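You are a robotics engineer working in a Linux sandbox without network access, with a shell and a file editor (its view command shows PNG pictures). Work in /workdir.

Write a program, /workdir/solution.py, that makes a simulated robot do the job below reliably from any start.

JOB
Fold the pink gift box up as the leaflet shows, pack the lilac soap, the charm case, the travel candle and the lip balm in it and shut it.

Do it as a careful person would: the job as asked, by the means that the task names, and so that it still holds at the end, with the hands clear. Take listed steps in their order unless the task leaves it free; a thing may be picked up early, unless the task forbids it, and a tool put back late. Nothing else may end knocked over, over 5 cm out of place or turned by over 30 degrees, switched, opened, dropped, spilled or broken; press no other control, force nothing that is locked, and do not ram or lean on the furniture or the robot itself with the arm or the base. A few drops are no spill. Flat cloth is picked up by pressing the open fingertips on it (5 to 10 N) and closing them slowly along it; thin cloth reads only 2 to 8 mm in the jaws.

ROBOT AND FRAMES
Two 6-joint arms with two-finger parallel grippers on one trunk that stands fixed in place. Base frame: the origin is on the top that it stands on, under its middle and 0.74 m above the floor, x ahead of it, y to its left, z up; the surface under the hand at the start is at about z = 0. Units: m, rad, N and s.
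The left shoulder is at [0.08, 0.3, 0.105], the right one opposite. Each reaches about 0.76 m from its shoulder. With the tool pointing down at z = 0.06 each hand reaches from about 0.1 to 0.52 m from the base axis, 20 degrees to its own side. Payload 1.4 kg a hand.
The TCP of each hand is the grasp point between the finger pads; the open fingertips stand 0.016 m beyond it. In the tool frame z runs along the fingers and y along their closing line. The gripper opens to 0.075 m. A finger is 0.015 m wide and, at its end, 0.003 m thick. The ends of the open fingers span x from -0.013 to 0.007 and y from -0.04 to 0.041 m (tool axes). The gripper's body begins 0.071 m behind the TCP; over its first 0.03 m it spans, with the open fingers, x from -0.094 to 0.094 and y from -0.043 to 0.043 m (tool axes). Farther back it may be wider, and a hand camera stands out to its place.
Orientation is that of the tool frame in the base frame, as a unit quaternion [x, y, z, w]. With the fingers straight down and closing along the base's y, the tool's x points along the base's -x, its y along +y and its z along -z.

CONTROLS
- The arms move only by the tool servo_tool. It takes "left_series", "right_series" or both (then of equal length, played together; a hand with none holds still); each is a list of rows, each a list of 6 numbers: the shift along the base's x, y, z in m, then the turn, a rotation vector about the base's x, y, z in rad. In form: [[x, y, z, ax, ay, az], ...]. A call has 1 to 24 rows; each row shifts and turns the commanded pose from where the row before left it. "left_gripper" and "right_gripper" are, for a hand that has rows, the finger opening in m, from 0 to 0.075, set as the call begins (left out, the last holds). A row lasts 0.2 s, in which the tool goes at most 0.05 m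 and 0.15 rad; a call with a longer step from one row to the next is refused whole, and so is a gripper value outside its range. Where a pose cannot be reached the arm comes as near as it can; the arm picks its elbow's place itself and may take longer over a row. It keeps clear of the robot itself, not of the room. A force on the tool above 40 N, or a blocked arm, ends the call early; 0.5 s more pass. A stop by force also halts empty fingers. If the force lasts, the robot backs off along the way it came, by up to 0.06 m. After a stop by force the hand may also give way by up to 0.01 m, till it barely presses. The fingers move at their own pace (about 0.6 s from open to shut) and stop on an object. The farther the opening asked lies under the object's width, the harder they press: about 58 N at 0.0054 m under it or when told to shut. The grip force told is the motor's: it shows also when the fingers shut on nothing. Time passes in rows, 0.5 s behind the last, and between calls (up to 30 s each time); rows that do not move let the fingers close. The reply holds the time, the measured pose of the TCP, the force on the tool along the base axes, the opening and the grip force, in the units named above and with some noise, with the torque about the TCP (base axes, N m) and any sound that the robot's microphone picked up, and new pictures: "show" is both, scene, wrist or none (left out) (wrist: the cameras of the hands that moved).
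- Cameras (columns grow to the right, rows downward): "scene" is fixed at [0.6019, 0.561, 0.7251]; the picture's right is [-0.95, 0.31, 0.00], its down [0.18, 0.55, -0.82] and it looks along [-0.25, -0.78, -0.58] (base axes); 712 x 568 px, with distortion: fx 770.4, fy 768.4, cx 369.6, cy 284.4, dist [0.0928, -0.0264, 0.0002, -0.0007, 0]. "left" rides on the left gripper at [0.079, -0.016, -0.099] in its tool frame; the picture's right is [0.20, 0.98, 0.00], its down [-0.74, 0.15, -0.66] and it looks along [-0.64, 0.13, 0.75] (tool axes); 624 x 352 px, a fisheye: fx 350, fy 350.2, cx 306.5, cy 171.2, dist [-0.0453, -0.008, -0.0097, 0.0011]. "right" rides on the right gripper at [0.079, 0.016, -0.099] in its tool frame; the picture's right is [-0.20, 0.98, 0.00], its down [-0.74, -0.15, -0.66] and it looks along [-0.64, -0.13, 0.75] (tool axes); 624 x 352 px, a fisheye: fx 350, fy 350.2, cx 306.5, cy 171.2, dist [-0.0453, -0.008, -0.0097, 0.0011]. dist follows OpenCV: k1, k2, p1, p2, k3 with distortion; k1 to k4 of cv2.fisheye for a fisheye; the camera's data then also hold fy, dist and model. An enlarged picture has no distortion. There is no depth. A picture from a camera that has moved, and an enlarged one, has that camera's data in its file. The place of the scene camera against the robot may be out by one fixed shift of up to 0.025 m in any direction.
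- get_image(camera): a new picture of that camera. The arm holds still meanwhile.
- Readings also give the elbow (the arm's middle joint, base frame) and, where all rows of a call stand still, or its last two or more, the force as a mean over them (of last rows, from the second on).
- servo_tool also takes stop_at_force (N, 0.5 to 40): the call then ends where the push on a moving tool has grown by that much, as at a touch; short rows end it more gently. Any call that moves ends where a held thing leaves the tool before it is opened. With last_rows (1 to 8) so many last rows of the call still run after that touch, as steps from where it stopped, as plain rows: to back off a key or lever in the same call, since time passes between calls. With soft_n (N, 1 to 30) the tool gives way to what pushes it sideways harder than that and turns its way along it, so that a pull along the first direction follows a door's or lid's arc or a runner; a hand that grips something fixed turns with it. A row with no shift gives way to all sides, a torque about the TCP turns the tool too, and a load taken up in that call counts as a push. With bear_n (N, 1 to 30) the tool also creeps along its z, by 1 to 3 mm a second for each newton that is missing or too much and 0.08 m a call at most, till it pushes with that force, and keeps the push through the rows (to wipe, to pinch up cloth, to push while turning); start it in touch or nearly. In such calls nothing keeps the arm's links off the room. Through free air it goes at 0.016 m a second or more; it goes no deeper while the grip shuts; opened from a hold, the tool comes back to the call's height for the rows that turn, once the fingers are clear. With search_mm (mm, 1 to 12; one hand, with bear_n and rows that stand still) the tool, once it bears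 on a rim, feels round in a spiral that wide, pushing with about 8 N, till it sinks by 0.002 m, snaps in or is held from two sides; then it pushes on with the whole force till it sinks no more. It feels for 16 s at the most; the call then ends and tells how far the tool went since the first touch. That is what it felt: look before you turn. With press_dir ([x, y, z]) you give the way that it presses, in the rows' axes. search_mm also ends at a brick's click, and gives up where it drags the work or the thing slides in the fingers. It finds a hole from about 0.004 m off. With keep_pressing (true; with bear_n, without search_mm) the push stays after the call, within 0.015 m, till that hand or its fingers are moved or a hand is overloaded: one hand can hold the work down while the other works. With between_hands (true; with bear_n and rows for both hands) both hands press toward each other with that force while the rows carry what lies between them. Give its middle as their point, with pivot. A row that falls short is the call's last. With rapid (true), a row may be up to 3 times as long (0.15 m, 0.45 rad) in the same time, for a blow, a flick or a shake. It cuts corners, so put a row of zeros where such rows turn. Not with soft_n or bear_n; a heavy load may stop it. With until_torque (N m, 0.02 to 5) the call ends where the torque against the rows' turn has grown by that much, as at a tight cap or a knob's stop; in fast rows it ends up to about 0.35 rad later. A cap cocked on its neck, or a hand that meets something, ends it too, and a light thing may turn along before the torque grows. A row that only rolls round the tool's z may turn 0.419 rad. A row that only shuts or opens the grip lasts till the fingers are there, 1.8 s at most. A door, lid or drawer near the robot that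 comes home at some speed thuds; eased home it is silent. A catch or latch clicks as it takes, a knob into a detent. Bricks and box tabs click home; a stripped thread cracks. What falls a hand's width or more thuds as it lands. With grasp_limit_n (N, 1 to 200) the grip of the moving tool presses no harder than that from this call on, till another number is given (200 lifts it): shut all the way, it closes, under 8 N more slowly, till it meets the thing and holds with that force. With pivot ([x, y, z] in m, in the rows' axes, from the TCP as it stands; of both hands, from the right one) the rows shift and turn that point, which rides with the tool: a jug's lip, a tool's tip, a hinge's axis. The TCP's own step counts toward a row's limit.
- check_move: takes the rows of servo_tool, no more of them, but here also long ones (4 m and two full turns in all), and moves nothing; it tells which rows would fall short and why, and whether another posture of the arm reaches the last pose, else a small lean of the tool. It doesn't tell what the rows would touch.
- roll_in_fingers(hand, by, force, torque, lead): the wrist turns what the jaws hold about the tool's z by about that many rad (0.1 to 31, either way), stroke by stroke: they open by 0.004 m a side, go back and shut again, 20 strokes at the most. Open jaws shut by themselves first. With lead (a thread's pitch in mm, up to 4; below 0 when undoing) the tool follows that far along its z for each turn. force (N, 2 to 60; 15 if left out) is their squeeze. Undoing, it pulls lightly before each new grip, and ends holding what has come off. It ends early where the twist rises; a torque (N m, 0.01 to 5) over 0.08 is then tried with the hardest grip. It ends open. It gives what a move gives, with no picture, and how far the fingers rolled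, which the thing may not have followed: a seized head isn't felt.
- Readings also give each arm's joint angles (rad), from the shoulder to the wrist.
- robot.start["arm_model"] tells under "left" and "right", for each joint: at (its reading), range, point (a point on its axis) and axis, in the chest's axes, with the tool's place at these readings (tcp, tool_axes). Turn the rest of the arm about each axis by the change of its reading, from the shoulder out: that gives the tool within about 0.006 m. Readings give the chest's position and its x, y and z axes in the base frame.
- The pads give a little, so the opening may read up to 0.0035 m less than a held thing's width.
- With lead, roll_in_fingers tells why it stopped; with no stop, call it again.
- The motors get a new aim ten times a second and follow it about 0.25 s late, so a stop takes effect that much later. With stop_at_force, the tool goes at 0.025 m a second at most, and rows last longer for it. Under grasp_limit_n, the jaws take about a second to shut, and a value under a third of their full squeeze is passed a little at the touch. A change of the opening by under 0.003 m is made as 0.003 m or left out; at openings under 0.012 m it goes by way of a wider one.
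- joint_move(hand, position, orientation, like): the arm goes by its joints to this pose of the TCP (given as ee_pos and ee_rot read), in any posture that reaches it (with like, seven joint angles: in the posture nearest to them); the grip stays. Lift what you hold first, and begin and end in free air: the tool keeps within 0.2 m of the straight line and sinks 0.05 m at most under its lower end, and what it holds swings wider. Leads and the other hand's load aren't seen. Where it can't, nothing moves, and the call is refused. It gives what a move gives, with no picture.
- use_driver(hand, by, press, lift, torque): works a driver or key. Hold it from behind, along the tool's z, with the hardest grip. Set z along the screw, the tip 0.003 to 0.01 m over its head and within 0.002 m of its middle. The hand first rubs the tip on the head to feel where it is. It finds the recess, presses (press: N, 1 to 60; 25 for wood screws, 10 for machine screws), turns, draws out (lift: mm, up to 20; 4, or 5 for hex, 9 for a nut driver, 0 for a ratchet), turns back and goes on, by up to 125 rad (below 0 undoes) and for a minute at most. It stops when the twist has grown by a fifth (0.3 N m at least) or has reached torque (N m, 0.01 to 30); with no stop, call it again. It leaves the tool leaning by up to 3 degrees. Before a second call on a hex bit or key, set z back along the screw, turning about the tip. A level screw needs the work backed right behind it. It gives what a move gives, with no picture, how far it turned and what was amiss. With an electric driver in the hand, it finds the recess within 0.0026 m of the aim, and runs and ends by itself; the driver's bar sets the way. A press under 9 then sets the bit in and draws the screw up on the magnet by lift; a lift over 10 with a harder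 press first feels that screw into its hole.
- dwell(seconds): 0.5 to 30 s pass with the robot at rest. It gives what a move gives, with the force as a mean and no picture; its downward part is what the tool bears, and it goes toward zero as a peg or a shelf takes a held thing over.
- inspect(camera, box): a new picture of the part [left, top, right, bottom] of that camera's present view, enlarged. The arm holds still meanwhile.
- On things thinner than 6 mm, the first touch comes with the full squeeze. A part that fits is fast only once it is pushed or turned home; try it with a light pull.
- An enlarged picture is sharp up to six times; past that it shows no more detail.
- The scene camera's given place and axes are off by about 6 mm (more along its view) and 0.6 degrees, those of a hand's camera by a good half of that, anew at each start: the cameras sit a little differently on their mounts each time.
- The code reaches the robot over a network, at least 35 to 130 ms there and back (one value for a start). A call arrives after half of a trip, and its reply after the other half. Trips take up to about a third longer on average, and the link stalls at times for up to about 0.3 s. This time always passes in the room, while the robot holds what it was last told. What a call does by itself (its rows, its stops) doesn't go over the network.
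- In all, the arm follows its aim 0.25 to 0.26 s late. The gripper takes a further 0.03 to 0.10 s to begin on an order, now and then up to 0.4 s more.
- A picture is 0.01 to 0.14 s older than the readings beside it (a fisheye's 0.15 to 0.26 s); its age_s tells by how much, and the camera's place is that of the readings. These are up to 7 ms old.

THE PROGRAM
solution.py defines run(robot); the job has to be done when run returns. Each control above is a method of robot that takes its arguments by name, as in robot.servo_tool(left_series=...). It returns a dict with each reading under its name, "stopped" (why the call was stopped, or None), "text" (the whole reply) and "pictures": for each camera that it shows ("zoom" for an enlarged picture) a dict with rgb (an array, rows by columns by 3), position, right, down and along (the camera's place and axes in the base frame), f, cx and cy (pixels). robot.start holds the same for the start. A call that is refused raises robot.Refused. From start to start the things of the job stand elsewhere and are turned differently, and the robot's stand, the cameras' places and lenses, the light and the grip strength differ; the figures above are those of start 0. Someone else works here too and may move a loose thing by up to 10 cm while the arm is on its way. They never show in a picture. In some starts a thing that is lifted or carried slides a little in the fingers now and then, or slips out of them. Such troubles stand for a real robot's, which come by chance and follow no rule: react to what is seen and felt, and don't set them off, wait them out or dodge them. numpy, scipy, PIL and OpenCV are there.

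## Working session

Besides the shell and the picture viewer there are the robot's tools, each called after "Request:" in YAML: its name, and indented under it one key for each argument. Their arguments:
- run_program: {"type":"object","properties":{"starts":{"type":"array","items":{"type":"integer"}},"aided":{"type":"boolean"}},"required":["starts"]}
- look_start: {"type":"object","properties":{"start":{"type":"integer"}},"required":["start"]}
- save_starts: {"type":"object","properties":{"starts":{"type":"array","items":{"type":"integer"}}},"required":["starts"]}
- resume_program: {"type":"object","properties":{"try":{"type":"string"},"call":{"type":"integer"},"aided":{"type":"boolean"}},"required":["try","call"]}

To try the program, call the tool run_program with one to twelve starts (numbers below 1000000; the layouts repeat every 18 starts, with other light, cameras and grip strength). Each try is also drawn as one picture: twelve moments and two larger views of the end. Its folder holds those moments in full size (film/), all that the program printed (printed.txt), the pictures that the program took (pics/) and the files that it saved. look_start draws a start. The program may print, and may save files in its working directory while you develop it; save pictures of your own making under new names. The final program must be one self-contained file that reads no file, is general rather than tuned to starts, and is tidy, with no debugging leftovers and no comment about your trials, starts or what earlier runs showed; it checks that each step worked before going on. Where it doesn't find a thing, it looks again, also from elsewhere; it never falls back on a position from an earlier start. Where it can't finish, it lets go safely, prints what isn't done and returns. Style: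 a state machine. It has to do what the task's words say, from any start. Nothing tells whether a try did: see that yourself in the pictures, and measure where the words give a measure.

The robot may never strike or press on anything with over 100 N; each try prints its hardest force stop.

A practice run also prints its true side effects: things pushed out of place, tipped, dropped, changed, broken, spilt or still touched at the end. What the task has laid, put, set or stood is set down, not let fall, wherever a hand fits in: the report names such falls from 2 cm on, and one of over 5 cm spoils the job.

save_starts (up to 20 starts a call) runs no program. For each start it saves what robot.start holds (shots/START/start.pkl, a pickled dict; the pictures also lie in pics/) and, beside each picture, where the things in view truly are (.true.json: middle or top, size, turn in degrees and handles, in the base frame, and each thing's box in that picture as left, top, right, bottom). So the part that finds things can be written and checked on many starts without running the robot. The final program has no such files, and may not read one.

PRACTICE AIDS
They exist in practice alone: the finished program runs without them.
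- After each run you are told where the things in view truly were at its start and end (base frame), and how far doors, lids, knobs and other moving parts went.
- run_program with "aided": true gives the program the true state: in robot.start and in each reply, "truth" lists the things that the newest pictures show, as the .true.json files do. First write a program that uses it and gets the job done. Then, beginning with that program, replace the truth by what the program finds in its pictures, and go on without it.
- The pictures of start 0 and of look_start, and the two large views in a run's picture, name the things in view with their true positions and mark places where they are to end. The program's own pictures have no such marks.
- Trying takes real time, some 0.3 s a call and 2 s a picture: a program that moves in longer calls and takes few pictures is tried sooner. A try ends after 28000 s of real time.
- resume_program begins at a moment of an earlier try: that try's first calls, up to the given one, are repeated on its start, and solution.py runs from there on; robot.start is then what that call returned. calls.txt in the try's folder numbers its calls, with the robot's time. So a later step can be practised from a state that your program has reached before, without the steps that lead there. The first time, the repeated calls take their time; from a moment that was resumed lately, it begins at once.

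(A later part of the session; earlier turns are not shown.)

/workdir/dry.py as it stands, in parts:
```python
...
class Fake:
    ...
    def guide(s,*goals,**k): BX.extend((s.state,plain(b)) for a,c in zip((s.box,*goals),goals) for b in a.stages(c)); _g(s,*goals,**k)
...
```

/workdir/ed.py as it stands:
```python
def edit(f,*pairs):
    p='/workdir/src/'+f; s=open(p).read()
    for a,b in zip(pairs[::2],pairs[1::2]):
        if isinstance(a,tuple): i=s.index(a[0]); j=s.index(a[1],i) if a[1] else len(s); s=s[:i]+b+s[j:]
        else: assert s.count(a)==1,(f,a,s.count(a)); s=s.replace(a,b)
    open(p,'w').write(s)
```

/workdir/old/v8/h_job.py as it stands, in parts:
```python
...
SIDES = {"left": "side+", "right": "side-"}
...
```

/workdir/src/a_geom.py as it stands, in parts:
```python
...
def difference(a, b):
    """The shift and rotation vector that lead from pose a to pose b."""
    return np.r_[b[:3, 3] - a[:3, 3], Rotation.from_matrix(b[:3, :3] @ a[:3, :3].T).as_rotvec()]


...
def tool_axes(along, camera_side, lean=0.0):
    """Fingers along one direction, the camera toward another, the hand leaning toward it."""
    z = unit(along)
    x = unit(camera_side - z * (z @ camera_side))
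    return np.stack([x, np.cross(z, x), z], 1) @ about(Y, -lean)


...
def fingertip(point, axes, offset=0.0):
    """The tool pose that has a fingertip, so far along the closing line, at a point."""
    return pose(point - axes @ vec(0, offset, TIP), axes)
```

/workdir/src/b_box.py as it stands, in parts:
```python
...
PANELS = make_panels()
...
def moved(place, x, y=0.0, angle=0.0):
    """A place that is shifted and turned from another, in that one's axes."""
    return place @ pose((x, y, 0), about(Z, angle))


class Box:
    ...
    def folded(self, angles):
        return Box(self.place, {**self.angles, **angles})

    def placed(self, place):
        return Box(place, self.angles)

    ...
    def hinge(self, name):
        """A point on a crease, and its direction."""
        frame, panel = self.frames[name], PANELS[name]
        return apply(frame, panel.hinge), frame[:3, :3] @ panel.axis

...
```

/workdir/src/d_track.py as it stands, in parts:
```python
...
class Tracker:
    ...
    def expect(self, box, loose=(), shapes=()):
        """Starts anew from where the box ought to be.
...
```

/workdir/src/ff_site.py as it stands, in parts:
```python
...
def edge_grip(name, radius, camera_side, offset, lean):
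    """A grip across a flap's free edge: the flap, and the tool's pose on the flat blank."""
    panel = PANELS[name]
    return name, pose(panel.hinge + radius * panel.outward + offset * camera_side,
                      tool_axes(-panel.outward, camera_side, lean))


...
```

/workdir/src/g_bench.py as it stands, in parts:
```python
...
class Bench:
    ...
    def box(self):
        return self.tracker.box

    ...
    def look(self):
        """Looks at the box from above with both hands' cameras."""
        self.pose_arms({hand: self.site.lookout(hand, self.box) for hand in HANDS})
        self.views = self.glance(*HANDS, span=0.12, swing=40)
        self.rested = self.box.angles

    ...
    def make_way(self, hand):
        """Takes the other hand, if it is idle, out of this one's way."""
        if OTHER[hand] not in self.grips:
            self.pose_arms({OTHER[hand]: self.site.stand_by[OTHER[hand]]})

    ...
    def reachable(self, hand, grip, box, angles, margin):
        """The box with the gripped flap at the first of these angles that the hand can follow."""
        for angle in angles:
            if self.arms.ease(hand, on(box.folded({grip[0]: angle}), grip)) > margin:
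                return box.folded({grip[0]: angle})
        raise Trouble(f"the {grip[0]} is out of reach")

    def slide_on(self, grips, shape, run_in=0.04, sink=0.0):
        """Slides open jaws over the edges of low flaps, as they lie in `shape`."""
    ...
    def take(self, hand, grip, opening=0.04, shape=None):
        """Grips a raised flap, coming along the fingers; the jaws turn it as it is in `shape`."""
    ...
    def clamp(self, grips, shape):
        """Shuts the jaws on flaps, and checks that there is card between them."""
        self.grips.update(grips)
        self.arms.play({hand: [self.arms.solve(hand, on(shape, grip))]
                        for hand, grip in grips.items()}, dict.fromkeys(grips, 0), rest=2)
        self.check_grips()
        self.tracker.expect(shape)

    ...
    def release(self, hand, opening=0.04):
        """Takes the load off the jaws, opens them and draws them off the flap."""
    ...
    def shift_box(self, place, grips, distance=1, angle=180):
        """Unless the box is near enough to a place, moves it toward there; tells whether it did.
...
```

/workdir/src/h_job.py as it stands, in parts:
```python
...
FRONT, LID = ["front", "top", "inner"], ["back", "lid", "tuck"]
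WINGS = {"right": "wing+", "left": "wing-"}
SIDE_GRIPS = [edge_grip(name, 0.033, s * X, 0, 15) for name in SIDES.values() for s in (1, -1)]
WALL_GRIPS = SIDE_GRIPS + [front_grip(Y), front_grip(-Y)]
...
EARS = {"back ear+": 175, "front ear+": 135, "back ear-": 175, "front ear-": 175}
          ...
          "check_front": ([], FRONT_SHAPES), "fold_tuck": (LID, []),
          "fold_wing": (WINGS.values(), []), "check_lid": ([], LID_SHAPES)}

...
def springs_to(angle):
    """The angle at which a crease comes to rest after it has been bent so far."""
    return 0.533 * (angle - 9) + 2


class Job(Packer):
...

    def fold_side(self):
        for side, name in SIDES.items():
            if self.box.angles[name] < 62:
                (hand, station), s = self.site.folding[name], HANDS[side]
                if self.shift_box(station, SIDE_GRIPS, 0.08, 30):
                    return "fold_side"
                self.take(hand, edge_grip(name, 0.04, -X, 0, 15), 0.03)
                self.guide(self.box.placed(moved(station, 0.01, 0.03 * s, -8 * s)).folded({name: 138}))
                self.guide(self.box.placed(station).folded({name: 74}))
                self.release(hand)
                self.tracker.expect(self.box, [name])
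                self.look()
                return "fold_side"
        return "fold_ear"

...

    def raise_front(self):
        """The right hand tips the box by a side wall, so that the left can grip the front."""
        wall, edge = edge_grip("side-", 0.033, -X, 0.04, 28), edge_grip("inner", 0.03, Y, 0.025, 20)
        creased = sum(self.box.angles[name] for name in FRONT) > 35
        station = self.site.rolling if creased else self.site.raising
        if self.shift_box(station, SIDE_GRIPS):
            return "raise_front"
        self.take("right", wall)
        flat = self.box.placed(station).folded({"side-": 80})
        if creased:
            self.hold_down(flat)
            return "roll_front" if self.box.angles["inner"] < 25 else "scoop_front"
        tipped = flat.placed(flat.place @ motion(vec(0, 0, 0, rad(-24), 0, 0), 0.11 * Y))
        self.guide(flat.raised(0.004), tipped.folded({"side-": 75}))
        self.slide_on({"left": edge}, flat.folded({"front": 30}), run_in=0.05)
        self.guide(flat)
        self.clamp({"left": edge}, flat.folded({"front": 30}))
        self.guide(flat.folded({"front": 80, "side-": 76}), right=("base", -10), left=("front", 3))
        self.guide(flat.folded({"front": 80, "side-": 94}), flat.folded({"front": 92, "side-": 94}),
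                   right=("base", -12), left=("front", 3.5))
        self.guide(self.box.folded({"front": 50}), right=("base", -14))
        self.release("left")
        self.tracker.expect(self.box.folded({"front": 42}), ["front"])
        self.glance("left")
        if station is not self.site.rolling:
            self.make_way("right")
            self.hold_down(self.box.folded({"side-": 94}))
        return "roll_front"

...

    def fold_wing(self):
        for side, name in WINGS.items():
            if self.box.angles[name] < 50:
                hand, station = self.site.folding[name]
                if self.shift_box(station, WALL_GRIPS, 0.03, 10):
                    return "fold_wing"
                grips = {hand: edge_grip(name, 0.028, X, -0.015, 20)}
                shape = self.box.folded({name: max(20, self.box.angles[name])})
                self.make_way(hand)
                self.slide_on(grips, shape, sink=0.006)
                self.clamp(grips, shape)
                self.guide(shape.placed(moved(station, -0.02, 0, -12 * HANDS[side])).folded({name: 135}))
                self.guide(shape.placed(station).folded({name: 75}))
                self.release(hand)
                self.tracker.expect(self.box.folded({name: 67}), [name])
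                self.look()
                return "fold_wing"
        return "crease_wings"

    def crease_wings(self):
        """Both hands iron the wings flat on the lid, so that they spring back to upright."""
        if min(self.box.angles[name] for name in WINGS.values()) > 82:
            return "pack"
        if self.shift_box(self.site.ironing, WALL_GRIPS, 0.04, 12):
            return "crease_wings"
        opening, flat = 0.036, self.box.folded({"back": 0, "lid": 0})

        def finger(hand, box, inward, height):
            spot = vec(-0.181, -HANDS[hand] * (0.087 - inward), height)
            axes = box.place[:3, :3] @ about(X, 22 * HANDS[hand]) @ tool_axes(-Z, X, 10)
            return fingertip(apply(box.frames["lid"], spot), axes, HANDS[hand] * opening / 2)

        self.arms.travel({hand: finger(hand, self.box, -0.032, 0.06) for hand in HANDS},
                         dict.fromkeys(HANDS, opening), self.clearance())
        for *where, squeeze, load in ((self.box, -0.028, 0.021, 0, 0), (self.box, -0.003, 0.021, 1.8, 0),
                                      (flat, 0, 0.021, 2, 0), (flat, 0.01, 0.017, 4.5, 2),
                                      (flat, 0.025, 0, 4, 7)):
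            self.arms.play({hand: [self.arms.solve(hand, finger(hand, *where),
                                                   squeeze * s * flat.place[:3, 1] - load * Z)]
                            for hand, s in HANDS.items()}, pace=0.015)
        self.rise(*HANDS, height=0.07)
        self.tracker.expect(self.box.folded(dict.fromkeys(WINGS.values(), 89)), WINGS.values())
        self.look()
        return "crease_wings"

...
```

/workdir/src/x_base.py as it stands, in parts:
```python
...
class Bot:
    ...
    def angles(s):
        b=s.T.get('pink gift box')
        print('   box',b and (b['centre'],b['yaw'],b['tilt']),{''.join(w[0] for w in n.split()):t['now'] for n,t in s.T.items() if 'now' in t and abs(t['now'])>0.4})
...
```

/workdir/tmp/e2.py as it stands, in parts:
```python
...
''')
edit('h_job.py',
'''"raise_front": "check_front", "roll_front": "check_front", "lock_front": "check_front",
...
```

```bash
cd /workdir && cat src/g_bench.py src/f_arms.py
```

```text
# ---------------------------------------------------------------- handling the box

def on(box, grip):
    return box.frames[grip[0]] @ grip[1]


def near(a, b, distance, angle):
    step = difference(a, b)
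    return norm(step[:3]) < distance and norm(step[3:]) < rad(angle)


class Bench:
    """Looking at the box, holding it down, gripping its flaps and moving them."""

    def __init__(self, robot, site):
        self.robot, self.site, self.tracker = robot, site, Tracker()
        self.arms = Arms(robot, self.tracker, site.fences)
        self.grips, self.balance, self.rested, self.views = {}, {}, {}, []
        self.box_seen = False

    @property
    def box(self):
        return self.tracker.box

    def picture(self, camera):
        joints = self.arms.joints(camera) if camera in HANDS else None
        view = View(camera, self.robot.get_image(camera=camera)["pictures"][camera], joints,
                    self.balance.get(camera))
        self.balance[camera] = view.balance
        self.tracker.correct(view)
        return view

    def glance(self, *hands, span=0.02, swing=6):
        """Fits the box to pictures from where the hands are; gives the pictures."""
        views = [self.picture(hand) for hand in hands]
        self.box_seen = self.tracker.observe(views, span, swing) > 0.25
        if not self.box_seen and len(views) > 1:
            self.tracker.locate(views + [self.picture("scene")])
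            if self.tracker.observe(views, span, swing) < 0.25:
                raise Trouble("the box is not to be seen")
        return views

    def look(self):
        """Looks at the box from above with both hands' cameras."""
        self.pose_arms({hand: self.site.lookout(hand, self.box) for hand in HANDS})
        self.views = self.glance(*HANDS, span=0.12, swing=40)
        self.rested = self.box.angles

    def clearance(self):
        return max(0.06, self.box.corners()[:, 2].max() + 0.025)

    def pose_arms(self, postures):
        """Takes arms to their postures; one that reaches over to the other side goes first."""
        over = [hand for hand in postures if HANDS[hand] * self.arms.tool(hand)[1, 3] < 0.04]
        for group in (over, [hand for hand in postures if hand not in over]):
            paths = {hand: self.arms.route(hand, postures[hand], self.clearance())
                     for hand in group if norm(self.arms.aim[hand] - postures[hand]) > 0}
            if paths:
                self.arms.play(paths, dict.fromkeys(paths, OPEN), 0.048, rest=1)

    def make_way(self, hand):
        """Takes the other hand, if it is idle, out of this one's way."""
        if OTHER[hand] not in self.grips:
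            self.pose_arms({OTHER[hand]: self.site.stand_by[OTHER[hand]]})

    def rise(self, *hands, height=0.05):
        """Takes the load off the hands and lifts them straight up."""
        tools = {hand: self.arms.tool(hand) for hand in hands}
        self.arms.play({hand: [self.arms.nearest(hand, pose(share * height * Z) @ tool)
                               for share in (0, 0.5, 1)] for hand, tool in tools.items()},
                       may_slip=True)

    def drag(self, spots, place):
        """Slides the blank to a place under shut fingers."""
        tilt, swing = (-12, 165) if len(spots) > 1 else (10, 105)
        axes = {hand: tool_axes(about(X, tilt * s) @ -Z, about(Z, swing * s) @ X, 10)
                for hand, s in HANDS.items()}
        self.rub(spots, place, lambda hand, box: axes[hand], 0, 6)

    def twirl(self, hand, spot, place):
        """Slides and turns the blank to a place under one hand's open fingers."""
        halfway = blend(self.box.place, place, 0.5)
        inward = shoulder(hand) - apply(halfway @ invert(self.box.place), spot)
        axes = halfway[:3, :3].T @ tool_axes(-Z, inward, 10)
        self.rub({hand: spot}, place, lambda _, box: box.place[:3, :3] @ axes, 0.07, 9)

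    def rub(self, spots, place, axes, opening, force):
        """Presses fingertips on spots of the blank and moves them as it is to move."""
        def pressing(hand, point, box=self.box):
            return fingertip(point, axes(hand, box))

        self.arms.travel({hand: pressing(hand, spot + 0.025 * Z) for hand, spot in spots.items()},
                         dict.fromkeys(spots, opening), self.clearance())
        stages, paths = [self.box] + self.box.stages(self.box.placed(place)), {}
        for hand, spot in spots.items():
            spot = spot + self.arms.lower(hand, pressing(hand, spot)) * Z
            points = [apply(box.place @ invert(self.box.place), spot) for box in stages]
            paths[hand] = [
                self.arms.solve(hand, pressing(hand, end, box),
                                force * (0.55 * (end - start) / (norm(end - start) + 1e-3) - Z))
                for start, end, box in zip([spot] + points, points, stages)]
        self.tracker.expect(stages[-1])
        self.arms.play(paths, pace=0.018)
        self.rise(*spots, height=0.03)

    def reachable(self, hand, grip, box, angles, margin):
        """The box with the gripped flap at the first of these angles that the hand can follow."""
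        for angle in angles:
            if self.arms.ease(hand, on(box.folded({grip[0]: angle}), grip)) > margin:
                return box.folded({grip[0]: angle})
        raise Trouble(f"the {grip[0]} is out of reach")

    def slide_on(self, grips, shape, run_in=0.04, sink=0.0):
        """Slides open jaws over the edges of low flaps, as they lie in `shape`."""
        tools = {hand: pose(-sink * Z) @ on(shape, grip) for hand, grip in grips.items()}
        ready = {hand: pose(run_in * shape.place[:3, :3] @ PANELS[grips[hand][0]].outward) @ tool
                 for hand, tool in tools.items()}
        self.arms.travel(ready, dict.fromkeys(grips, 0.044), self.clearance())
        self.arms.settle(ready)
        self.arms.play({hand: self.arms.line(hand, tool) for hand, tool in tools.items()},
                       pace=0.02)

    def take(self, hand, grip, opening=0.04, shape=None):
        """Grips a raised flap, coming along the fingers; the jaws turn it as it is in `shape`."""
        shape = shape or self.box
        tool = pose(on(self.box, grip)[:3, 3], on(shape, grip)[:3, :3])
        self.make_way(hand)
        self.arms.travel({hand: tool @ pose(-0.045 * Z)}, {hand: opening}, self.clearance())
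        self.arms.settle({hand: tool @ pose(-0.045 * Z)})
        self.arms.move(hand, tool)
        self.clamp({hand: grip}, shape)

    def clamp(self, grips, shape):
        """Shuts the jaws on flaps, and checks that there is card between them."""
        self.grips.update(grips)
        self.arms.play({hand: [self.arms.solve(hand, on(shape, grip))]
                        for hand, grip in grips.items()}, dict.fromkeys(grips, 0), rest=2)
        self.check_grips()
        self.tracker.expect(shape)

    def check_grips(self):
        for hand, (name, _) in self.grips.items():
            if not 0.001 < self.arms.width(hand) < 0.014:
                raise Trouble(f"the {hand} hand does not hold the {name} panel")

    def guide(self, *goals, **loads):
        """Takes the box through these states by the flaps that the hands hold.

        A hand's load is a panel and a force along that panel's normal.
        """
        stages = [box for start, goal in zip((self.box, *goals), goals)
                  for box in start.stages(goal)]
        paths = {}
        for hand, grip in self.grips.items():
            name, force = loads.get(hand, ("base", 0))
            paths[hand] = [self.arms.solve(hand, on(box, grip), force * box.frames[name][:3, 2])
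                           for box in stages]
        self.arms.play(paths)
        self.tracker.expect(goals[-1])
        self.check_grips()

    def release(self, hand, opening=0.04):
        """Takes the load off the jaws, opens them and draws them off the flap."""
        self.grips.pop(hand, None)
        self.arms.play({hand: [self.arms.joints(hand)]}, may_slip=True)
        self.arms.grip({hand: opening})
        tool = self.arms.tool(hand)
        self.arms.play({hand: [self.arms.nearest(hand, tool @ pose(-way * Z))
                               for way in (0.02, 0.04)]}, may_slip=True)

    def shift_box(self, place, grips, distance=1, angle=180):
        """Unless the box is near enough to a place, moves it toward there; tells whether it did.

        It goes as far as the best of these wall grips allows. A side is held nearly upright.
        """
        if near(self.box.place, place, *np.minimum(self.site.leeway, (distance, angle))):
            return False
        sides = {name: self.box.angles[name] for name, _ in grips if name in CREASES}
        held = self.box.folded({name: np.clip(80, rest, rest + 28) for name, rest in sides.items()})
        upright = self.box.folded({name: max(80, rest) for name, rest in sides.items()})
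        stages = [held] + self.site.way(upright, place)

        def merit(choice):
            hand, grip = choice
            hover = self.arms.ease(hand, on(held, grip) @ pose(-0.06 * Z))
            ease = np.minimum.accumulate([min(hover, self.arms.ease(hand, on(box, grip)))
                                          for box in stages])
            return np.sum(ease > 0.12), np.sum(np.maximum(ease, 0))

        hand, grip = max(((hand, grip) for hand in self.site.hands for grip in grips), key=merit)
        count = merit((hand, grip))[0]
        if count < 2:
            raise Trouble("no hand can move the box")
        opening = np.interp(sides.get(grip[0], 90), (45, 80), (0.04, 0.024))
        self.take(hand, grip, opening, held)
        self.guide(*[box.raised(0.002) for box in stages[:count]], stages[count - 1])
        self.arms.settle({hand: on(self.box, grip)})
        self.release(hand, opening)
        self.tracker.expect(self.box.folded(sides))
        self.look()
        return True


# ---------------------------------------------------------------- arm motion

HAND_HULL = np.array([(0, -0.04, TIP), (0, 0.04, TIP), (-0.095, -0.05, -0.055),
                      (-0.095, 0.05, -0.055), (0.01, -0.06, -0.06), (0.01, 0.06, -0.06),
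                      (0.1, 0, -0.08)])
FULL_SQUEEZE = 200


class Arms:
    """Moves the arms along paths of joint readings, made from true poses."""

    def __init__(self, robot, tracker, fences):
        self.robot, self.tracker, self.fences = robot, tracker, fences
        self.reply = robot.dwell(seconds=0.5)
        self.aim = {hand: self.joints(hand) for hand in HANDS}
        self.squeeze = dict.fromkeys(HANDS, FULL_SQUEEZE)
        self.clicks = 0

    def joints(self, hand):
        axes = Rotation.from_quat(self.reply[hand + "_ee_rot"]).as_matrix()
        return inverse(hand, pose(self.reply[hand + "_ee_pos"], axes))

    def tool(self, hand):
        return self.tracker.tool(hand, self.joints(hand))

    def width(self, hand):
        return self.reply[hand + "_grip_width"]

    def ease(self, hand, *tools):
        """How freely the arm takes the worst of these poses; below 0, it cannot."""
        postures = [self.tracker.joints(hand, tool) for tool in tools]
        least = min(slack(q) for q in postures)
        return least if least < 0 else min(least, *(8 * room(hand, q, self.fences) for q in postures))

    def nearest(self, hand, tool):
        """Joint aims for a pose; where the wrist is at its end, the tool leans to get there."""
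        ideal = self.tracker.joints(hand, tool)
        q = bounded(ideal)
        for _ in range(2 * np.any(q[3:] != ideal[3:])):
            spins = forward(hand, q)[1][:, :3]
            slope = spins[:3] + np.cross(spins[3:].T, tool[:3, 3]).T
            miss = (tool - self.tracker.tool(hand, q))[:3, 3]
            q[:3] += np.linalg.solve(slope.T @ slope + 0.003 * np.eye(3), slope.T @ miss)
        return bounded(q)

    def passing(self, hand, tool):
        """Joint aims for a pose on the way, moved aside if the mast or the own arm is too near."""
        def spare(tool):
            return room(hand, self.nearest(hand, tool), self.fences[:1])

        for _ in range(5):
            if spare(tool) < 0.025:
                tool = max((pose(0.012 * way) @ tool for way in (ORIGIN, X, Y, -Y, Z)), key=spare)
        return self.nearest(hand, tool)

    def solve(self, hand, tool, force=ORIGIN, torque=ORIGIN):
        """Joint aims for a pose, set beyond it so that the soft joints push with a force."""
        if slack(self.tracker.joints(hand, tool)) < -0.12:
            raise Trouble(f"the {hand} hand cannot reach its goal")
        q = self.nearest(hand, tool)
        wrench = np.r_[force, np.cross(apply(tool, TIP * Z), force) + torque]
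        return q + wrench @ forward(hand, q)[1] / JOINT_STIFFNESS

    def play(self, paths, grips=None, pace=0.03, rest=0, may_slip=False, squeeze=FULL_SQUEEZE):
        """Runs paths of joint aims, the hands in step, at `pace` metres a row at most.

        With `may_slip`, the move goes on to its end when card leaves the jaws.
        """
        rows = {hand: [] for hand in paths}
        for i in range(max(len(path) for path in paths.values())):
            legs = {hand: (self.aim[hand], bounded(path[min(i, len(path) - 1)]))
                    for hand, path in paths.items()}
            amount = max(self.rows_needed(hand, *leg, pace) for hand, leg in legs.items())
            for hand, (start, end) in legs.items():
                rows[hand] += self.steps(hand, start, end, amount).tolist()
                self.aim[hand] = end
        orders = {hand + "_gripper": float(width) for hand, width in (grips or {}).items()}
        if any(self.squeeze[hand] != squeeze for hand in grips or ()):
            orders["grasp_limit_n"] = squeeze
            self.squeeze.update(dict.fromkeys(paths, squeeze))
        rows = {hand + "_series": part + [[0.0] * 6] * rest for hand, part in rows.items()}
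        for i in range(0, max(len(part) for part in rows.values()), 24):
            self.reply = self.robot.servo_tool(
                **{key: part[i:i + 24] for key, part in rows.items()}, **orders)
            self.clicks += (self.reply.get("heard") or "").count("click")
            orders = {}
            if self.reply["stopped"] or "out of reach" in self.reply["text"]:
                ends = {hand: [q] for hand, q in self.aim.items()}
                self.aim = {hand: self.joints(hand) for hand in HANDS}
                reason = self.reply["stopped"] or "an arm fell short of its path"
                if may_slip and "left the tool" in reason:
                    return self.play(ends, grips, pace, rest, may_slip, squeeze)
                raise Trouble(reason)

    @staticmethod
    def steps(hand, start, end, amount):
        tools = [forward(hand, start + share * (end - start))[0] for share in (0, *shares(amount))]
        return np.array([difference(a, b) for a, b in zip(tools, tools[1:])])

    def rows_needed(self, hand, start, end, pace):
        steps = self.steps(hand, start, end, np.abs(end - start).sum() / 0.15)
        return len(steps) * max(norm(steps[:, :3], axis=1).max() / pace,
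                                norm(steps[:, 3:], axis=1).max() / 0.147)

    def line(self, hand, tool):
        """Joint aims along the straight way from where the tool is to a pose."""
        start = self.tool(hand)
        step = difference(start, tool)
        return [self.solve(hand, blend(start, tool, share))
                for share in shares(max(norm(step[:3]) / 0.055, norm(step[3:]) / 0.28))]

    def move(self, hand, tool, grip=None, pace=0.02, rest=0):
        self.play({hand: self.line(hand, tool)}, None if grip is None else {hand: grip}, pace, rest)

    def grip(self, grips):
        self.play({hand: [self.aim[hand]] for hand in grips}, grips, may_slip=True)

    def settle(self, goals):
        """Makes up for the joints' friction, so that the tools come to rest at their goals."""
        for _ in range(2):
            if all(norm(difference(self.tool(hand), tool)[:3]) < 0.002
                   for hand, tool in goals.items()):
                return
            self.play({hand: [self.aim[hand] + np.clip(self.solve(hand, tool) - self.joints(hand),
                                                       -0.03, 0.03)]
                       for hand, tool in goals.items()})

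    def lower(self, hand, tool):
        """Lowers the tool over a pose until it rests on something; gives its height over it."""
        start, lag = (self.tool(hand) - tool)[2, 3], 0
        for goal in (0.65 * start, 0.2 * start, -0.009):
            self.play({hand: [self.solve(hand, pose(goal * Z) @ tool) + lag]}, pace=0.015)
            height = (self.tool(hand) - tool)[2, 3]
            lag = np.clip(self.aim[hand] - self.joints(hand), -0.01, 0.01)
            if height > goal + 0.012:
                break
        self.play({hand: [self.joints(hand)]})
        return height

    def route(self, hand, end, height):
        """Joint aims up, across and down to a posture, the hand keeping above a height."""
        start, path = self.joints(hand), []
        for share in (0, *shares(np.abs(end - start).max() / 0.42)):
            tool = self.tracker.tool(hand, start + share * (end - start))
            lack = max(0.0, height - apply(tool, HAND_HULL)[:, 2].min())
            if 0 < share < 1:
                path.append(self.passing(hand, pose(lack * Z) @ tool))
            elif lack:
                path.append(self.nearest(hand, pose(lack * Z) @ tool))
        return path + [end]

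    def travel(self, goals, grips=None, height=0.08, rest=0):
        self.play({hand: self.route(hand, self.solve(hand, tool), height)
                   for hand, tool in goals.items()}, grips, 0.048, rest)
```

```bash
cd /workdir && cat > tmp/e.py <<'EOF'
from ed import edit
edit('h_job.py','''WINGS = {"right": "wing+", "left": "wing-"}
''','''WINGS = ["wing+", "wing-"]
''',
'"fold_wing": (WINGS.values(), [])','"fold_wing": (WINGS, [])',
('    def fold_side(self):','    def raise_front(self):'),'''    def next_flap(self, due):
        """Of these flaps, the one that the box has to turn least for.

        Gives it with its side of the box, the hand that folds it and the box's place for that.
        """
        def setting(name):
            return self.site.folding[PANELS[name].parent if name in EARS else name]

        name = min(due, key=lambda name: abs(difference(self.box.place, setting(name)[1])[5]))
        return name, np.sign(PANELS[name].hinge[1]), *setting(name)

    def fold_side(self):
        due = [name for name in SIDES.values() if self.box.angles[name] < 62]
        if not due:
            return "fold_ear"
        name, s, hand, station = self.next_flap(due)
        if self.shift_box(station, SIDE_GRIPS, 0.08, 30):
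            return "fold_side"
        self.take(hand, edge_grip(name, 0.04, -X, 0, 15), 0.03)
        self.guide(self.box.placed(moved(station, 0.01, 0.03 * s, -8 * s)).folded({name: 138}))
        self.guide(self.box.placed(station).folded({name: 74}))
        self.release(hand)
        self.tracker.expect(self.box, [name])
        self.look()
        return "fold_side"

    def fold_ear(self):
        due = [name for name, most in EARS.items() if self.box.angles[name] < springs_to(most) - 22]
        if not due:
            return "raise_front"
        name, s, hand, middle = self.next_flap(due)
        station, home = moved(middle, 0, 0, 8 * s), moved(middle, -0.01)
        if self.shift_box(station, SIDE_GRIPS, 0.06, 24):
            return "fold_ear"
        panel = PANELS[name]
        grip = name, fingertip(panel.hinge + 0.038 * panel.outward,
                               tool_axes(-panel.hinge * Y, -panel.outward))
        self.take(hand, grip, shape=self.reachable(
            hand, grip, self.box, np.arange(self.box.angles[name], 90, 5), 0.15))
        bent = self.reachable(hand, grip, self.box.placed(station), range(EARS[name], 100, -5), 0)
        rest = springs_to(bent.angles[name] - 12)
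        self.guide(bent)
        self.guide(bent.placed(home).folded({name: rest + 10}))
        self.release(hand)
        self.tracker.expect(self.box.folded({name: rest}), [name])
        self.look()
        return "fold_ear"

''',
('    def fold_wing(self):','    def crease_wings(self):'),'''    def fold_wing(self):
        due = [name for name in WINGS if self.box.angles[name] < 50]
        if not due:
            return "crease_wings"
        name, s, hand, station = self.next_flap(due)
        if self.shift_box(station, WALL_GRIPS, 0.03, 10):
            return "fold_wing"
        grips = {hand: edge_grip(name, 0.028, X, -0.015, 20)}
        shape = self.box.folded({name: max(20, self.box.angles[name])})
        self.make_way(hand)
        self.slide_on(grips, shape, sink=0.006)
        self.clamp(grips, shape)
        self.guide(shape.placed(moved(station, -0.02, 0, 12 * s)).folded({name: 135}))
        self.guide(shape.placed(station).folded({name: 75}))
        self.release(hand)
        self.tracker.expect(self.box.folded({name: 67}), [name])
        self.look()
        return "fold_wing"

''',
'for name in WINGS.values()) > 82','for name in WINGS) > 82',
'dict.fromkeys(WINGS.values(), 89)), WINGS.values())','dict.fromkeys(WINGS, 89)), WINGS)')
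EOF
PYTHONPATH=. python3 tmp/e.py; grep -n "WINGS" src/*.py *.py tmp/st.py; cat dry.py; cat guard.py
```

```text
src/h_job.py:4:WINGS = ["wing+", "wing-"]
src/h_job.py:43:          "fold_wing": (WINGS, []), "check_lid": ([], LID_SHAPES)}
src/h_job.py:405:        due = [name for name in WINGS if self.box.angles[name] < 50]
src/h_job.py:425:        if min(self.box.angles[name] for name in WINGS) > 82:
src/h_job.py:445:        self.tracker.expect(self.box.folded(dict.fromkeys(WINGS, 89)), WINGS)
solution.py:1523:WINGS = {"right": "wing+", "left": "wing-"}
solution.py:1562:          "fold_wing": (WINGS.values(), []), "check_lid": ([], LID_SHAPES)}
solution.py:1917:        for side, name in WINGS.items():
solution.py:1937:        if min(self.box.angles[name] for name in WINGS.values()) > 82:
solution.py:1957:        self.tracker.expect(self.box.folded(dict.fromkeys(WINGS.values(), 89)), WINGS.values())
# kinematic dry run of solution.py (dev build): [SEED=n TH=0.015] python3 dry.py LAYOUT [edge] [v]
import sys,os,numpy as np; sys.path.insert(0,'/workdir'); from util import load,truth
os.chdir('/workdir/tmp'); G={}; exec(compile(open('/workdir/solution.py').read(),'/workdir/solution.py','exec'),G); globals().update({k:v for k,v in G.items() if k[0]!='_'})
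exec(open('/workdir/guard.py').read())
st=int(sys.argv[1]); CORNER=st if st in(2,4) else None; TH=float(os.environ.get('TH',0.012)); ROWS=[]
class Fake:
    Refused=KeyError; hook=None
    def __init__(s):
        s.start=load(st); s.start['truth']=list(TR.values()); s.t=0; s.w={h:.075 for h in HANDS}
        r=Mirror(s).reflect(s.start) if st==2 else s.start
        s.T={h:pose(r[h+'_ee_pos'],Rotation.from_quat(r[h+'_ee_rot']).as_matrix()) for h in HANDS}
    def rep(s):
        r=dict(stopped=None,text='clock',clock=s.t,heard='click')
        for h in HANDS: r.update({h+'_ee_pos':s.T[h][:3,3],h+'_ee_rot':Rotation.from_matrix(s.T[h][:3,:3]).as_quat(),h+'_grip_width':max(s.w[h],.008),h+'_wrist_force':[0,0,0]})
        return r
    def dwell(s,seconds): s.t+=seconds; return s.rep()
    def get_image(s,camera): return dict(pictures=s.start['pictures'])
    def inspect(s,**k): return {}
    def servo_tool(s,**k):
        n=max(len(k.get(h+'_series',())) for h in HANDS); mv=[h for h in HANDS if h+'_series' in k]
        f=sys._getframe(); where=[]
        while f: where.insert(0,f.f_code.co_name); f=f.f_back
        where=tuple(w for w in dict.fromkeys(where) if w not in('<module>','run','work','step','call','play','servo_tool','cc','<lambda>','trial'))
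        for i in range(n):
            for h in mv:
                s.w[h]=k.get(h+'_gripper',s.w[h]); row=np.array(k[h+'_series'][i]); assert norm(row[:3])<=.05 and norm(row[3:])<=.15,row
                s.T[h]=motion(row,s.T[h][:3,3])@s.T[h]
            ROWS.append((where,dict(s.T),G['JOB'].box,mv))
        s.t+=.6+.2*n; return s.rep()
TR=truth(st)
if st==2: TR={t['name']:t for t in mirtruth(TR.values())}
TB=truebox(TR.values()); EDGE=EDGEC[st] if CORNER else float(sys.argv[2]) if len(sys.argv)>2 else 0.42
if 'lilac soap' not in TR: TR['lilac soap']=dict(name='lilac soap',centre=[.2,-.2,.013],yaw=30)
G['open_side']=lambda v:CORNER and 'right'
G['Bench'].glance=lambda s,*h,**k:setattr(s,'box_seen',True) or []; Dev.zoom=Dev.note=Dev.snap=lambda s,*a,**k:None; Tracker.observe=lambda s,*a:1; Tracker.locate=lambda s,v:s.expect(TB)
y0=TB.centre[1]; bare=((CELLS[...,0]<EDGE)&(abs(CELLS[...,1]-y0)<0.65)).astype(np.uint8)
if CORNER:
    a,b=LEAF[st][:2]; bare=((CELLS@Corner.outward<EDGE)&(CELLS@vec(-.707,.707,0)<.25)&(((CELLS-a)@np.cross(Z,unit(b-a))<0)|(((CELLS-b)@unit(b-a)>.03)&(CELLS@Corner.outward>-.47)))).astype(np.uint8)
G['bare_table']=lambda v:bare
def ng(s,v,names,in_box=False): s.gifts.update({n:pose((*TR[n]['centre'][:2],0),about(Z,TR[n]['yaw']+90)) for n in names if not in_box}); s.gifts.update(PUT)
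PUT={}; SPOTS=[]; _c=Dev.carry
def cc(s,n,*a): _c(s,n,*a); PUT[n]=s.gifts[n]; SPOTS.append(PUT[n][:3,3])
Dev.carry=cc
Dev.note_gifts=ng; Dev.check_load=lambda s:None; Dev.sight=lambda s,h,n,p,t:p
_l=Arms.lower; Arms.lower=lambda s,h,t:_l(s,h,t)*0
if 'SEED' in os.environ:
    ti=Tracker.__init__
    def init(s):
        ti(s); g=np.random.default_rng(int(os.environ['SEED']))
        for k in (0,18): s.errors[k:k+6]=rad(g.normal(size=6)*vec(.6,.5,1.2,2.8,1.8,3.2))
    Tracker.__init__=init
def judge(rows,every=1):
    W={}; last=None
    for where,T,box,mv in rows[::-every]:
        for k,d in margins({h:inverse(h,t) for h,t in T.items()},box if box is not last and where[0]!='survey' else None,CORNER,mv,'slide_on' in where).items():
            w=W.setdefault(where,{}); w[k]=min(w.get(k,9),d)
        last=box
    return dict(list(W.items())[::-1])
def report(W):
    for where,w in W.items():
        bad={k:round(d*1e3) for k,d in w.items() if d<(0.001 if k.endswith('slack') or k in('box foot','box mast') else TH)}
        if bad: print('/'.join(where[:1]+where[1:][-2:]),' '.join('%s=%d,'%x for x in bad.items()))
if not os.environ.get('LIB'):
    BX=[]; _g=Bench.guide
    def guide(s,*goals,**k): BX.extend((s.state,plain(b)) for a,c in zip((s.box,*goals),goals) for b in a.stages(c)); _g(s,*goals,**k)
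    Bench.guide=guide
    F=Fake(); G['run'](F); pickle.dump(BX+[('gift',p) for p in SPOTS],open('boxes%d.pkl'%st,'wb')); report(judge(ROWS)); pickle.dump([(w,T,plain(b),m) for w,T,b,m in ROWS],open('rows%d.pkl'%st,'wb'))
    L=open('out.txt').readlines()
    if 'v' in sys.argv: print(' '.join(l.split()[1] for l in L if l[:2]=='=='),*[l for l in L if '. put' in l])
    print(''.join(l for l in dict.fromkeys(L) if l[:4] in('!! T','!! C','== E') or 'Error' in l),end='')
# offline collision model
def parts(h,q):
    T,_=forward(h,q); s=HANDS[h]; R1=turn(q[0]*Z); p2=shoulder(h)+R1@vec(.02,0,0); p3=p2+R1@turn(q[1]*Y)@vec(0,0,.264); R3=R1@turn((q[1]+q[2]-np.pi/2)*Y); p4=p3+R3@vec(.245,0,.06); p5=apply(T,vec(-.044,0,-.1663))
    L=lambda a,b,n=6: a+np.arange(n)[:,None]/(n-1)*(b-a)
    return dict(motor=apply(T,_MO),body=apply(T,_BO),cam=apply(T,L(vec(-.02,0,-.12),vec(.085,-.016*s,-.105))),
      wrist=L(p4,p5,3),fore=L(p3+R3@vec(0.04,0,.06),p4),upper=L(p2,p3,8),foot=L(shoulder(h)*(1,1,.3),shoulder(h),4))
_MO=np.linspace(vec(-.044,0,-.08),vec(-.044,0,-.18),5); _BO=np.array([(x,y,-.065) for x in (-.085,-.045,-.005) for y in(-.025,.025)])
RADII=dict(motor=.04,body=.025,cam=.025,wrist=.05,fore=.04,upper=.04,foot=.05)
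_P=parts('left',np.zeros(6)); PNAME=np.array([k for k,v in _P.items() for _ in v]); PRAD=np.array([RADII[k] for k in PNAME])
def balls(h,q): return np.vstack(list(parts(h,q).values()))
MAST=np.linspace(vec(.042,0,0),vec(-.167,0,.45),24)
LEAF={4:np.array([(.25,.11,0),(.52,-.21,0),(.345,.2,.265),(.632,-.12,.265)]),2:np.array([(.27,.135,0),(.605,-.138,0),(.364,.245,.265),(.701,-.019,.265)])-(0,.022,0)}
WALL={4:.68,2:.80}; EDGEC={4:.283,2:.219}
def leafdist(P,k):
    "signed-ish distance to the leaflet (solid wedge behind the sheet)"
    a,b,c,d=LEAF[k]; e=unit(b-a); n=np.cross(Z,e); W=norm(b-a); s=(P-a)@e; t=(P-a)@n; z=P[:,2]; D=(c-a)@n; up=unit(vec(D,.265))
    w=np.clip(t*up[0]+z*up[1],0,np.hypot(D,.265)); g=np.hypot(t-w*up[0],z-w*up[1]); g=np.where((t*up[1]>z*up[0])&(z<.265)&(P[:,1]<.14),-g,g)
    o=np.maximum(-s,s-W); return np.where((o>0)&(g>0),np.hypot(o,g),np.maximum(o,g))
def margins(Q,box=None,corner=None,moving=HANDS,slide=False):
    "dict what -> margin in m (joint slack/5)"
    o={}; B={h:balls(h,q) for h,q in Q.items()}
    for h in moving:
        q=Q[h]; o[h[0]+' slack']=slack(q)/5; o[h[0]+' room']=room(h,q,[] if corner else Site().fences)
        m=(PNAME=='fore')|(PNAME=='wrist')|(PNAME=='upper'); o[h[0]+' mast']=(norm(B[h][m][:,None]-MAST,axis=2).min(1)-PRAD[m]).min()-.03
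        if corner:
            d=leafdist(B[h],corner)-PRAD; o[h[0]+' leaf '+PNAME[d.argmin()]]=d.min()
            o[h[0]+' wall']=min(((WALL[corner]-B[h][:,0]-B[h][:,1])*.707-PRAD).min(),(.38-(B[h][:,1]-B[h][:,0])*.707-PRAD).min())
        if slide:
            P=apply(forward(h,q)[0],HULL); out=P@(Corner if corner else Site).outward-EDGE
            o[h[0]+' table']=np.maximum(P[:,2]+.012,out).min()
    if len(Q)==2:
        d=norm(B['left'][:,None]-B['right'],axis=2)-PRAD[:,None]-PRAD; i,j=np.unravel_index(d.argmin(),d.shape); o['arms %s-%s'%(PNAME[i],PNAME[j])]=d.min()-.005
    if box is not None and corner:
        P=box.rim()[0][::3]; o['box leaf']=leafdist(P,corner).min(); low=P[P[:,2]<.06]
        o['box park']=min(norm(P[:,:2]-g,axis=1).min() for g in PARK)-.045; o['box edge']=EDGE-apply(box.place,-.045*X)@Corner.outward-.02
        o['box mast']=norm(low[:,:2],axis=1).min()-.05; o['box foot']=norm(np.maximum(np.abs(low[:,:2]-(.06,-.3))-(.036,.1),0),axis=1).min()
    return o
def topview(rows,corner,S=620,label=''):
    "rows: (where,T,box,mv)"
    im=np.full((int(1.0*S),int(1.35*S),3),255,np.uint8); px=lambda p:(int((0.5-p[1])*S),int((0.8-p[0])*S))
    for k in np.arange(-.9,.9,.1): cv2.line(im,px((k,-1)),px((k,1)),(235,235,235)); cv2.line(im,px((-1,k)),px((1,k)),(235,235,235))
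    if corner:
        cv2.polylines(im,[np.array([px(LEAF[corner][i]) for i in(0,1,3,2)])],True,(0,0,0),2)
        for c in (WALL[corner],-EDGEC[corner]*1.414): cv2.line(im,px((c+1,-1)),px((c-1,1)),(0,120,0),2)
    cv2.circle(im,px((0,0)),int(.05*S),(90,90,90),2); cv2.line(im,px(MAST[0]),px(MAST[-1]),(90,90,90),3)
    for where,T,box,mv in rows:
        if box is not None:
            for n,p in PANELS.items(): cv2.polylines(im,[np.array([px(x) for x in apply(box.frames[n],p.outline)])],True,(200,0,255) if n!='front' else (255,0,0),1)
        for h,t in T.items():
            B=balls(h,inverse(h,t))
            for b,r in zip(B,PRAD): cv2.circle(im,px(b),int(r*S),(int(255*np.clip(b[2]/.4,0,1)),120*(h=='left'),int(255*np.clip(1-b[2]/.4,0,1))),1)
            cv2.circle(im,px(t[:3,3]),4,(0,0,0),-1)
    cv2.putText(im,label,(5,18),0,.5,(0,0,0)); return im

HULL=np.array([(x,s*y,z) for s in(1,-1) for x,y,z in((-.008,.025,.016),(.005,.025,.016),(-.058,.04,-.04),(.005,.04,-.04),(-.095,.045,-.058),(.01,.045,-.071),(-.044,.04,-.1),(.085,.04,-.1))])
PARK=[(shoulder('right')+.575*about(Z,a)@X)[:2] for a in(-27,-19,-11,-3)]
```

```bash
cd /workdir && time ./dc
```

```text
survey/pose_arms l wall=17,
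clear_table/pick/lower r room=-2,
clear_table/pick/move r room=9,
clear_table/pick/grip r room=9,
clear_table/carry/ferry r leaf body=15,
raise_front/shift_box/release box foot=0,
raise_front/take/clamp box foot=0,
raise_front/slide_on/travel l leaf body=18,
raise_front/clamp box foot=0,
raise_front/guide arms body-body=16, box foot=0,
raise_front/release box foot=0,
raise_front/hold_down/guide r room=8, box foot=0,
roll_front l leaf body=16,
pinch_front/hold_side r room=14, arms body-body=12,
pinch_front/pinch arms body-body=-1,
lock_front/travel arms body-body=18, box foot=0,
lock_front/settle arms body-body=15,
lock_front/press arms body-body=13,
lock_front/rise arms body-body=17,
lock_front/release/grip arms body-body=9,
lock_front/release arms body-body=9, box foot=0,
lock_front/look/pose_arms arms body-cam=9, arms body-body=17, arms body-wrist=14,
fold_tuck/take/clamp box foot=0,
fold_tuck/shift_box/guide box foot=0,
fold_wing/slide_on/travel r table=3,
fold_wing/slide_on r table=1,
crease_wings/rise l slack=-4,
crease_wings/look/pose_arms arms body-cam=17, l slack=-51,
pack/look/pose_arms arms body-cam=-5,
raise_lid/lead l room=17,
survey clear_table clear_table clear_table clear_table clear_table clear_table centre_blank calibrate overhang overhang lift_sides lift_sides overhang overhang overhang lift_sides lift_sides fold_side fold_side fold_side fold_side fold_side fold_side fold_ear fold_ear fold_ear fold_ear fold_ear fold_ear raise_front raise_front raise_front roll_front pinch_front lock_front check_front fold_tuck fold_tuck fold_tuck fold_wing fold_wing fold_wing fold_wing fold_wing crease_wings crease_wings crease_wings pack pack pack pack pack pack pack raise_lid tuck_in check_lid press_home check_lid END   . put lilac [146, -194] [ 0.3 -0.3] [-214. -250.]
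   . put charm [588, -216] [ 0.62 -0.32] [-196. -259.]
   . put trave [148, 45] [ 0.62 -0.4 ] [ 41. 220.]
   . put lip b [320, 126] [ 0.6  -0.48] [196.  73.]
   . put lilac [421, -444] [ 0.58 -0.55] [-214. -250.]
   . put lilac [48, -3] [ 0.2  -0.11] [-214. -250.]
   . put charm [244, 68] [ 0.28 -0.04] [-196. -259.]
   . put trave [-208, 340] [ 0.27 -0.11] [ 41. 220.]
   . put lip b [-43, 539] [ 0.24 -0.06] [196.  73.]

== END done 558 t1031 (279,-375,2) h-108 

survey/pose_arms l leaf body=-14, l leaf motor=-6, l leaf cam=-16,
overhang/take/clamp box park=11,
overhang/shift_box/guide box park=11,
overhang/rub/lower box foot=0,
lift_sides/slide_on/travel r room=12,
lift_sides/release box park=11,
survey clear_table clear_table clear_table clear_table clear_table centre_blank calibrate overhang overhang lift_sides lift_sides overhang overhang overhang lift_sides lift_sides fold_side fold_side fold_side fold_side fold_side fold_side fold_ear fold_ear fold_ear fold_ear fold_ear fold_ear raise_front raise_front raise_front roll_front pinch_front lock_front check_front fold_tuck fold_tuck fold_tuck fold_wing fold_wing fold_wing fold_wing fold_wing crease_wings crease_wings crease_wings pack pack pack pack pack pack raise_lid tuck_in check_lid press_home check_lid END   . put lilac [111, 125] [ 0.62 -0.3 ] [-181.  181.]
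   . put charm [155, 166] [ 0.62 -0.37] [-121.  378.]
   . put trave [417, -363] [ 0.6  -0.45] [  48. -188.]
   . put lip b [444, -483] [ 0.58 -0.52] [  28. -254.]
   . put lilac [-312, 316] [ 0.2  -0.11] [-181.  181.]
   . put charm [-189, 500] [ 0.28 -0.04] [-121.  378.]
   . put trave [86, -18] [ 0.27 -0.11] [  48. -188.]
   . put lip b [106, -20] [ 0.24 -0.06] [  28. -254.]
== END done 530 t991 (262,-269,2) h-160 
real	0m18.365s
user	0m17.977s
sys	0m0.305s
```

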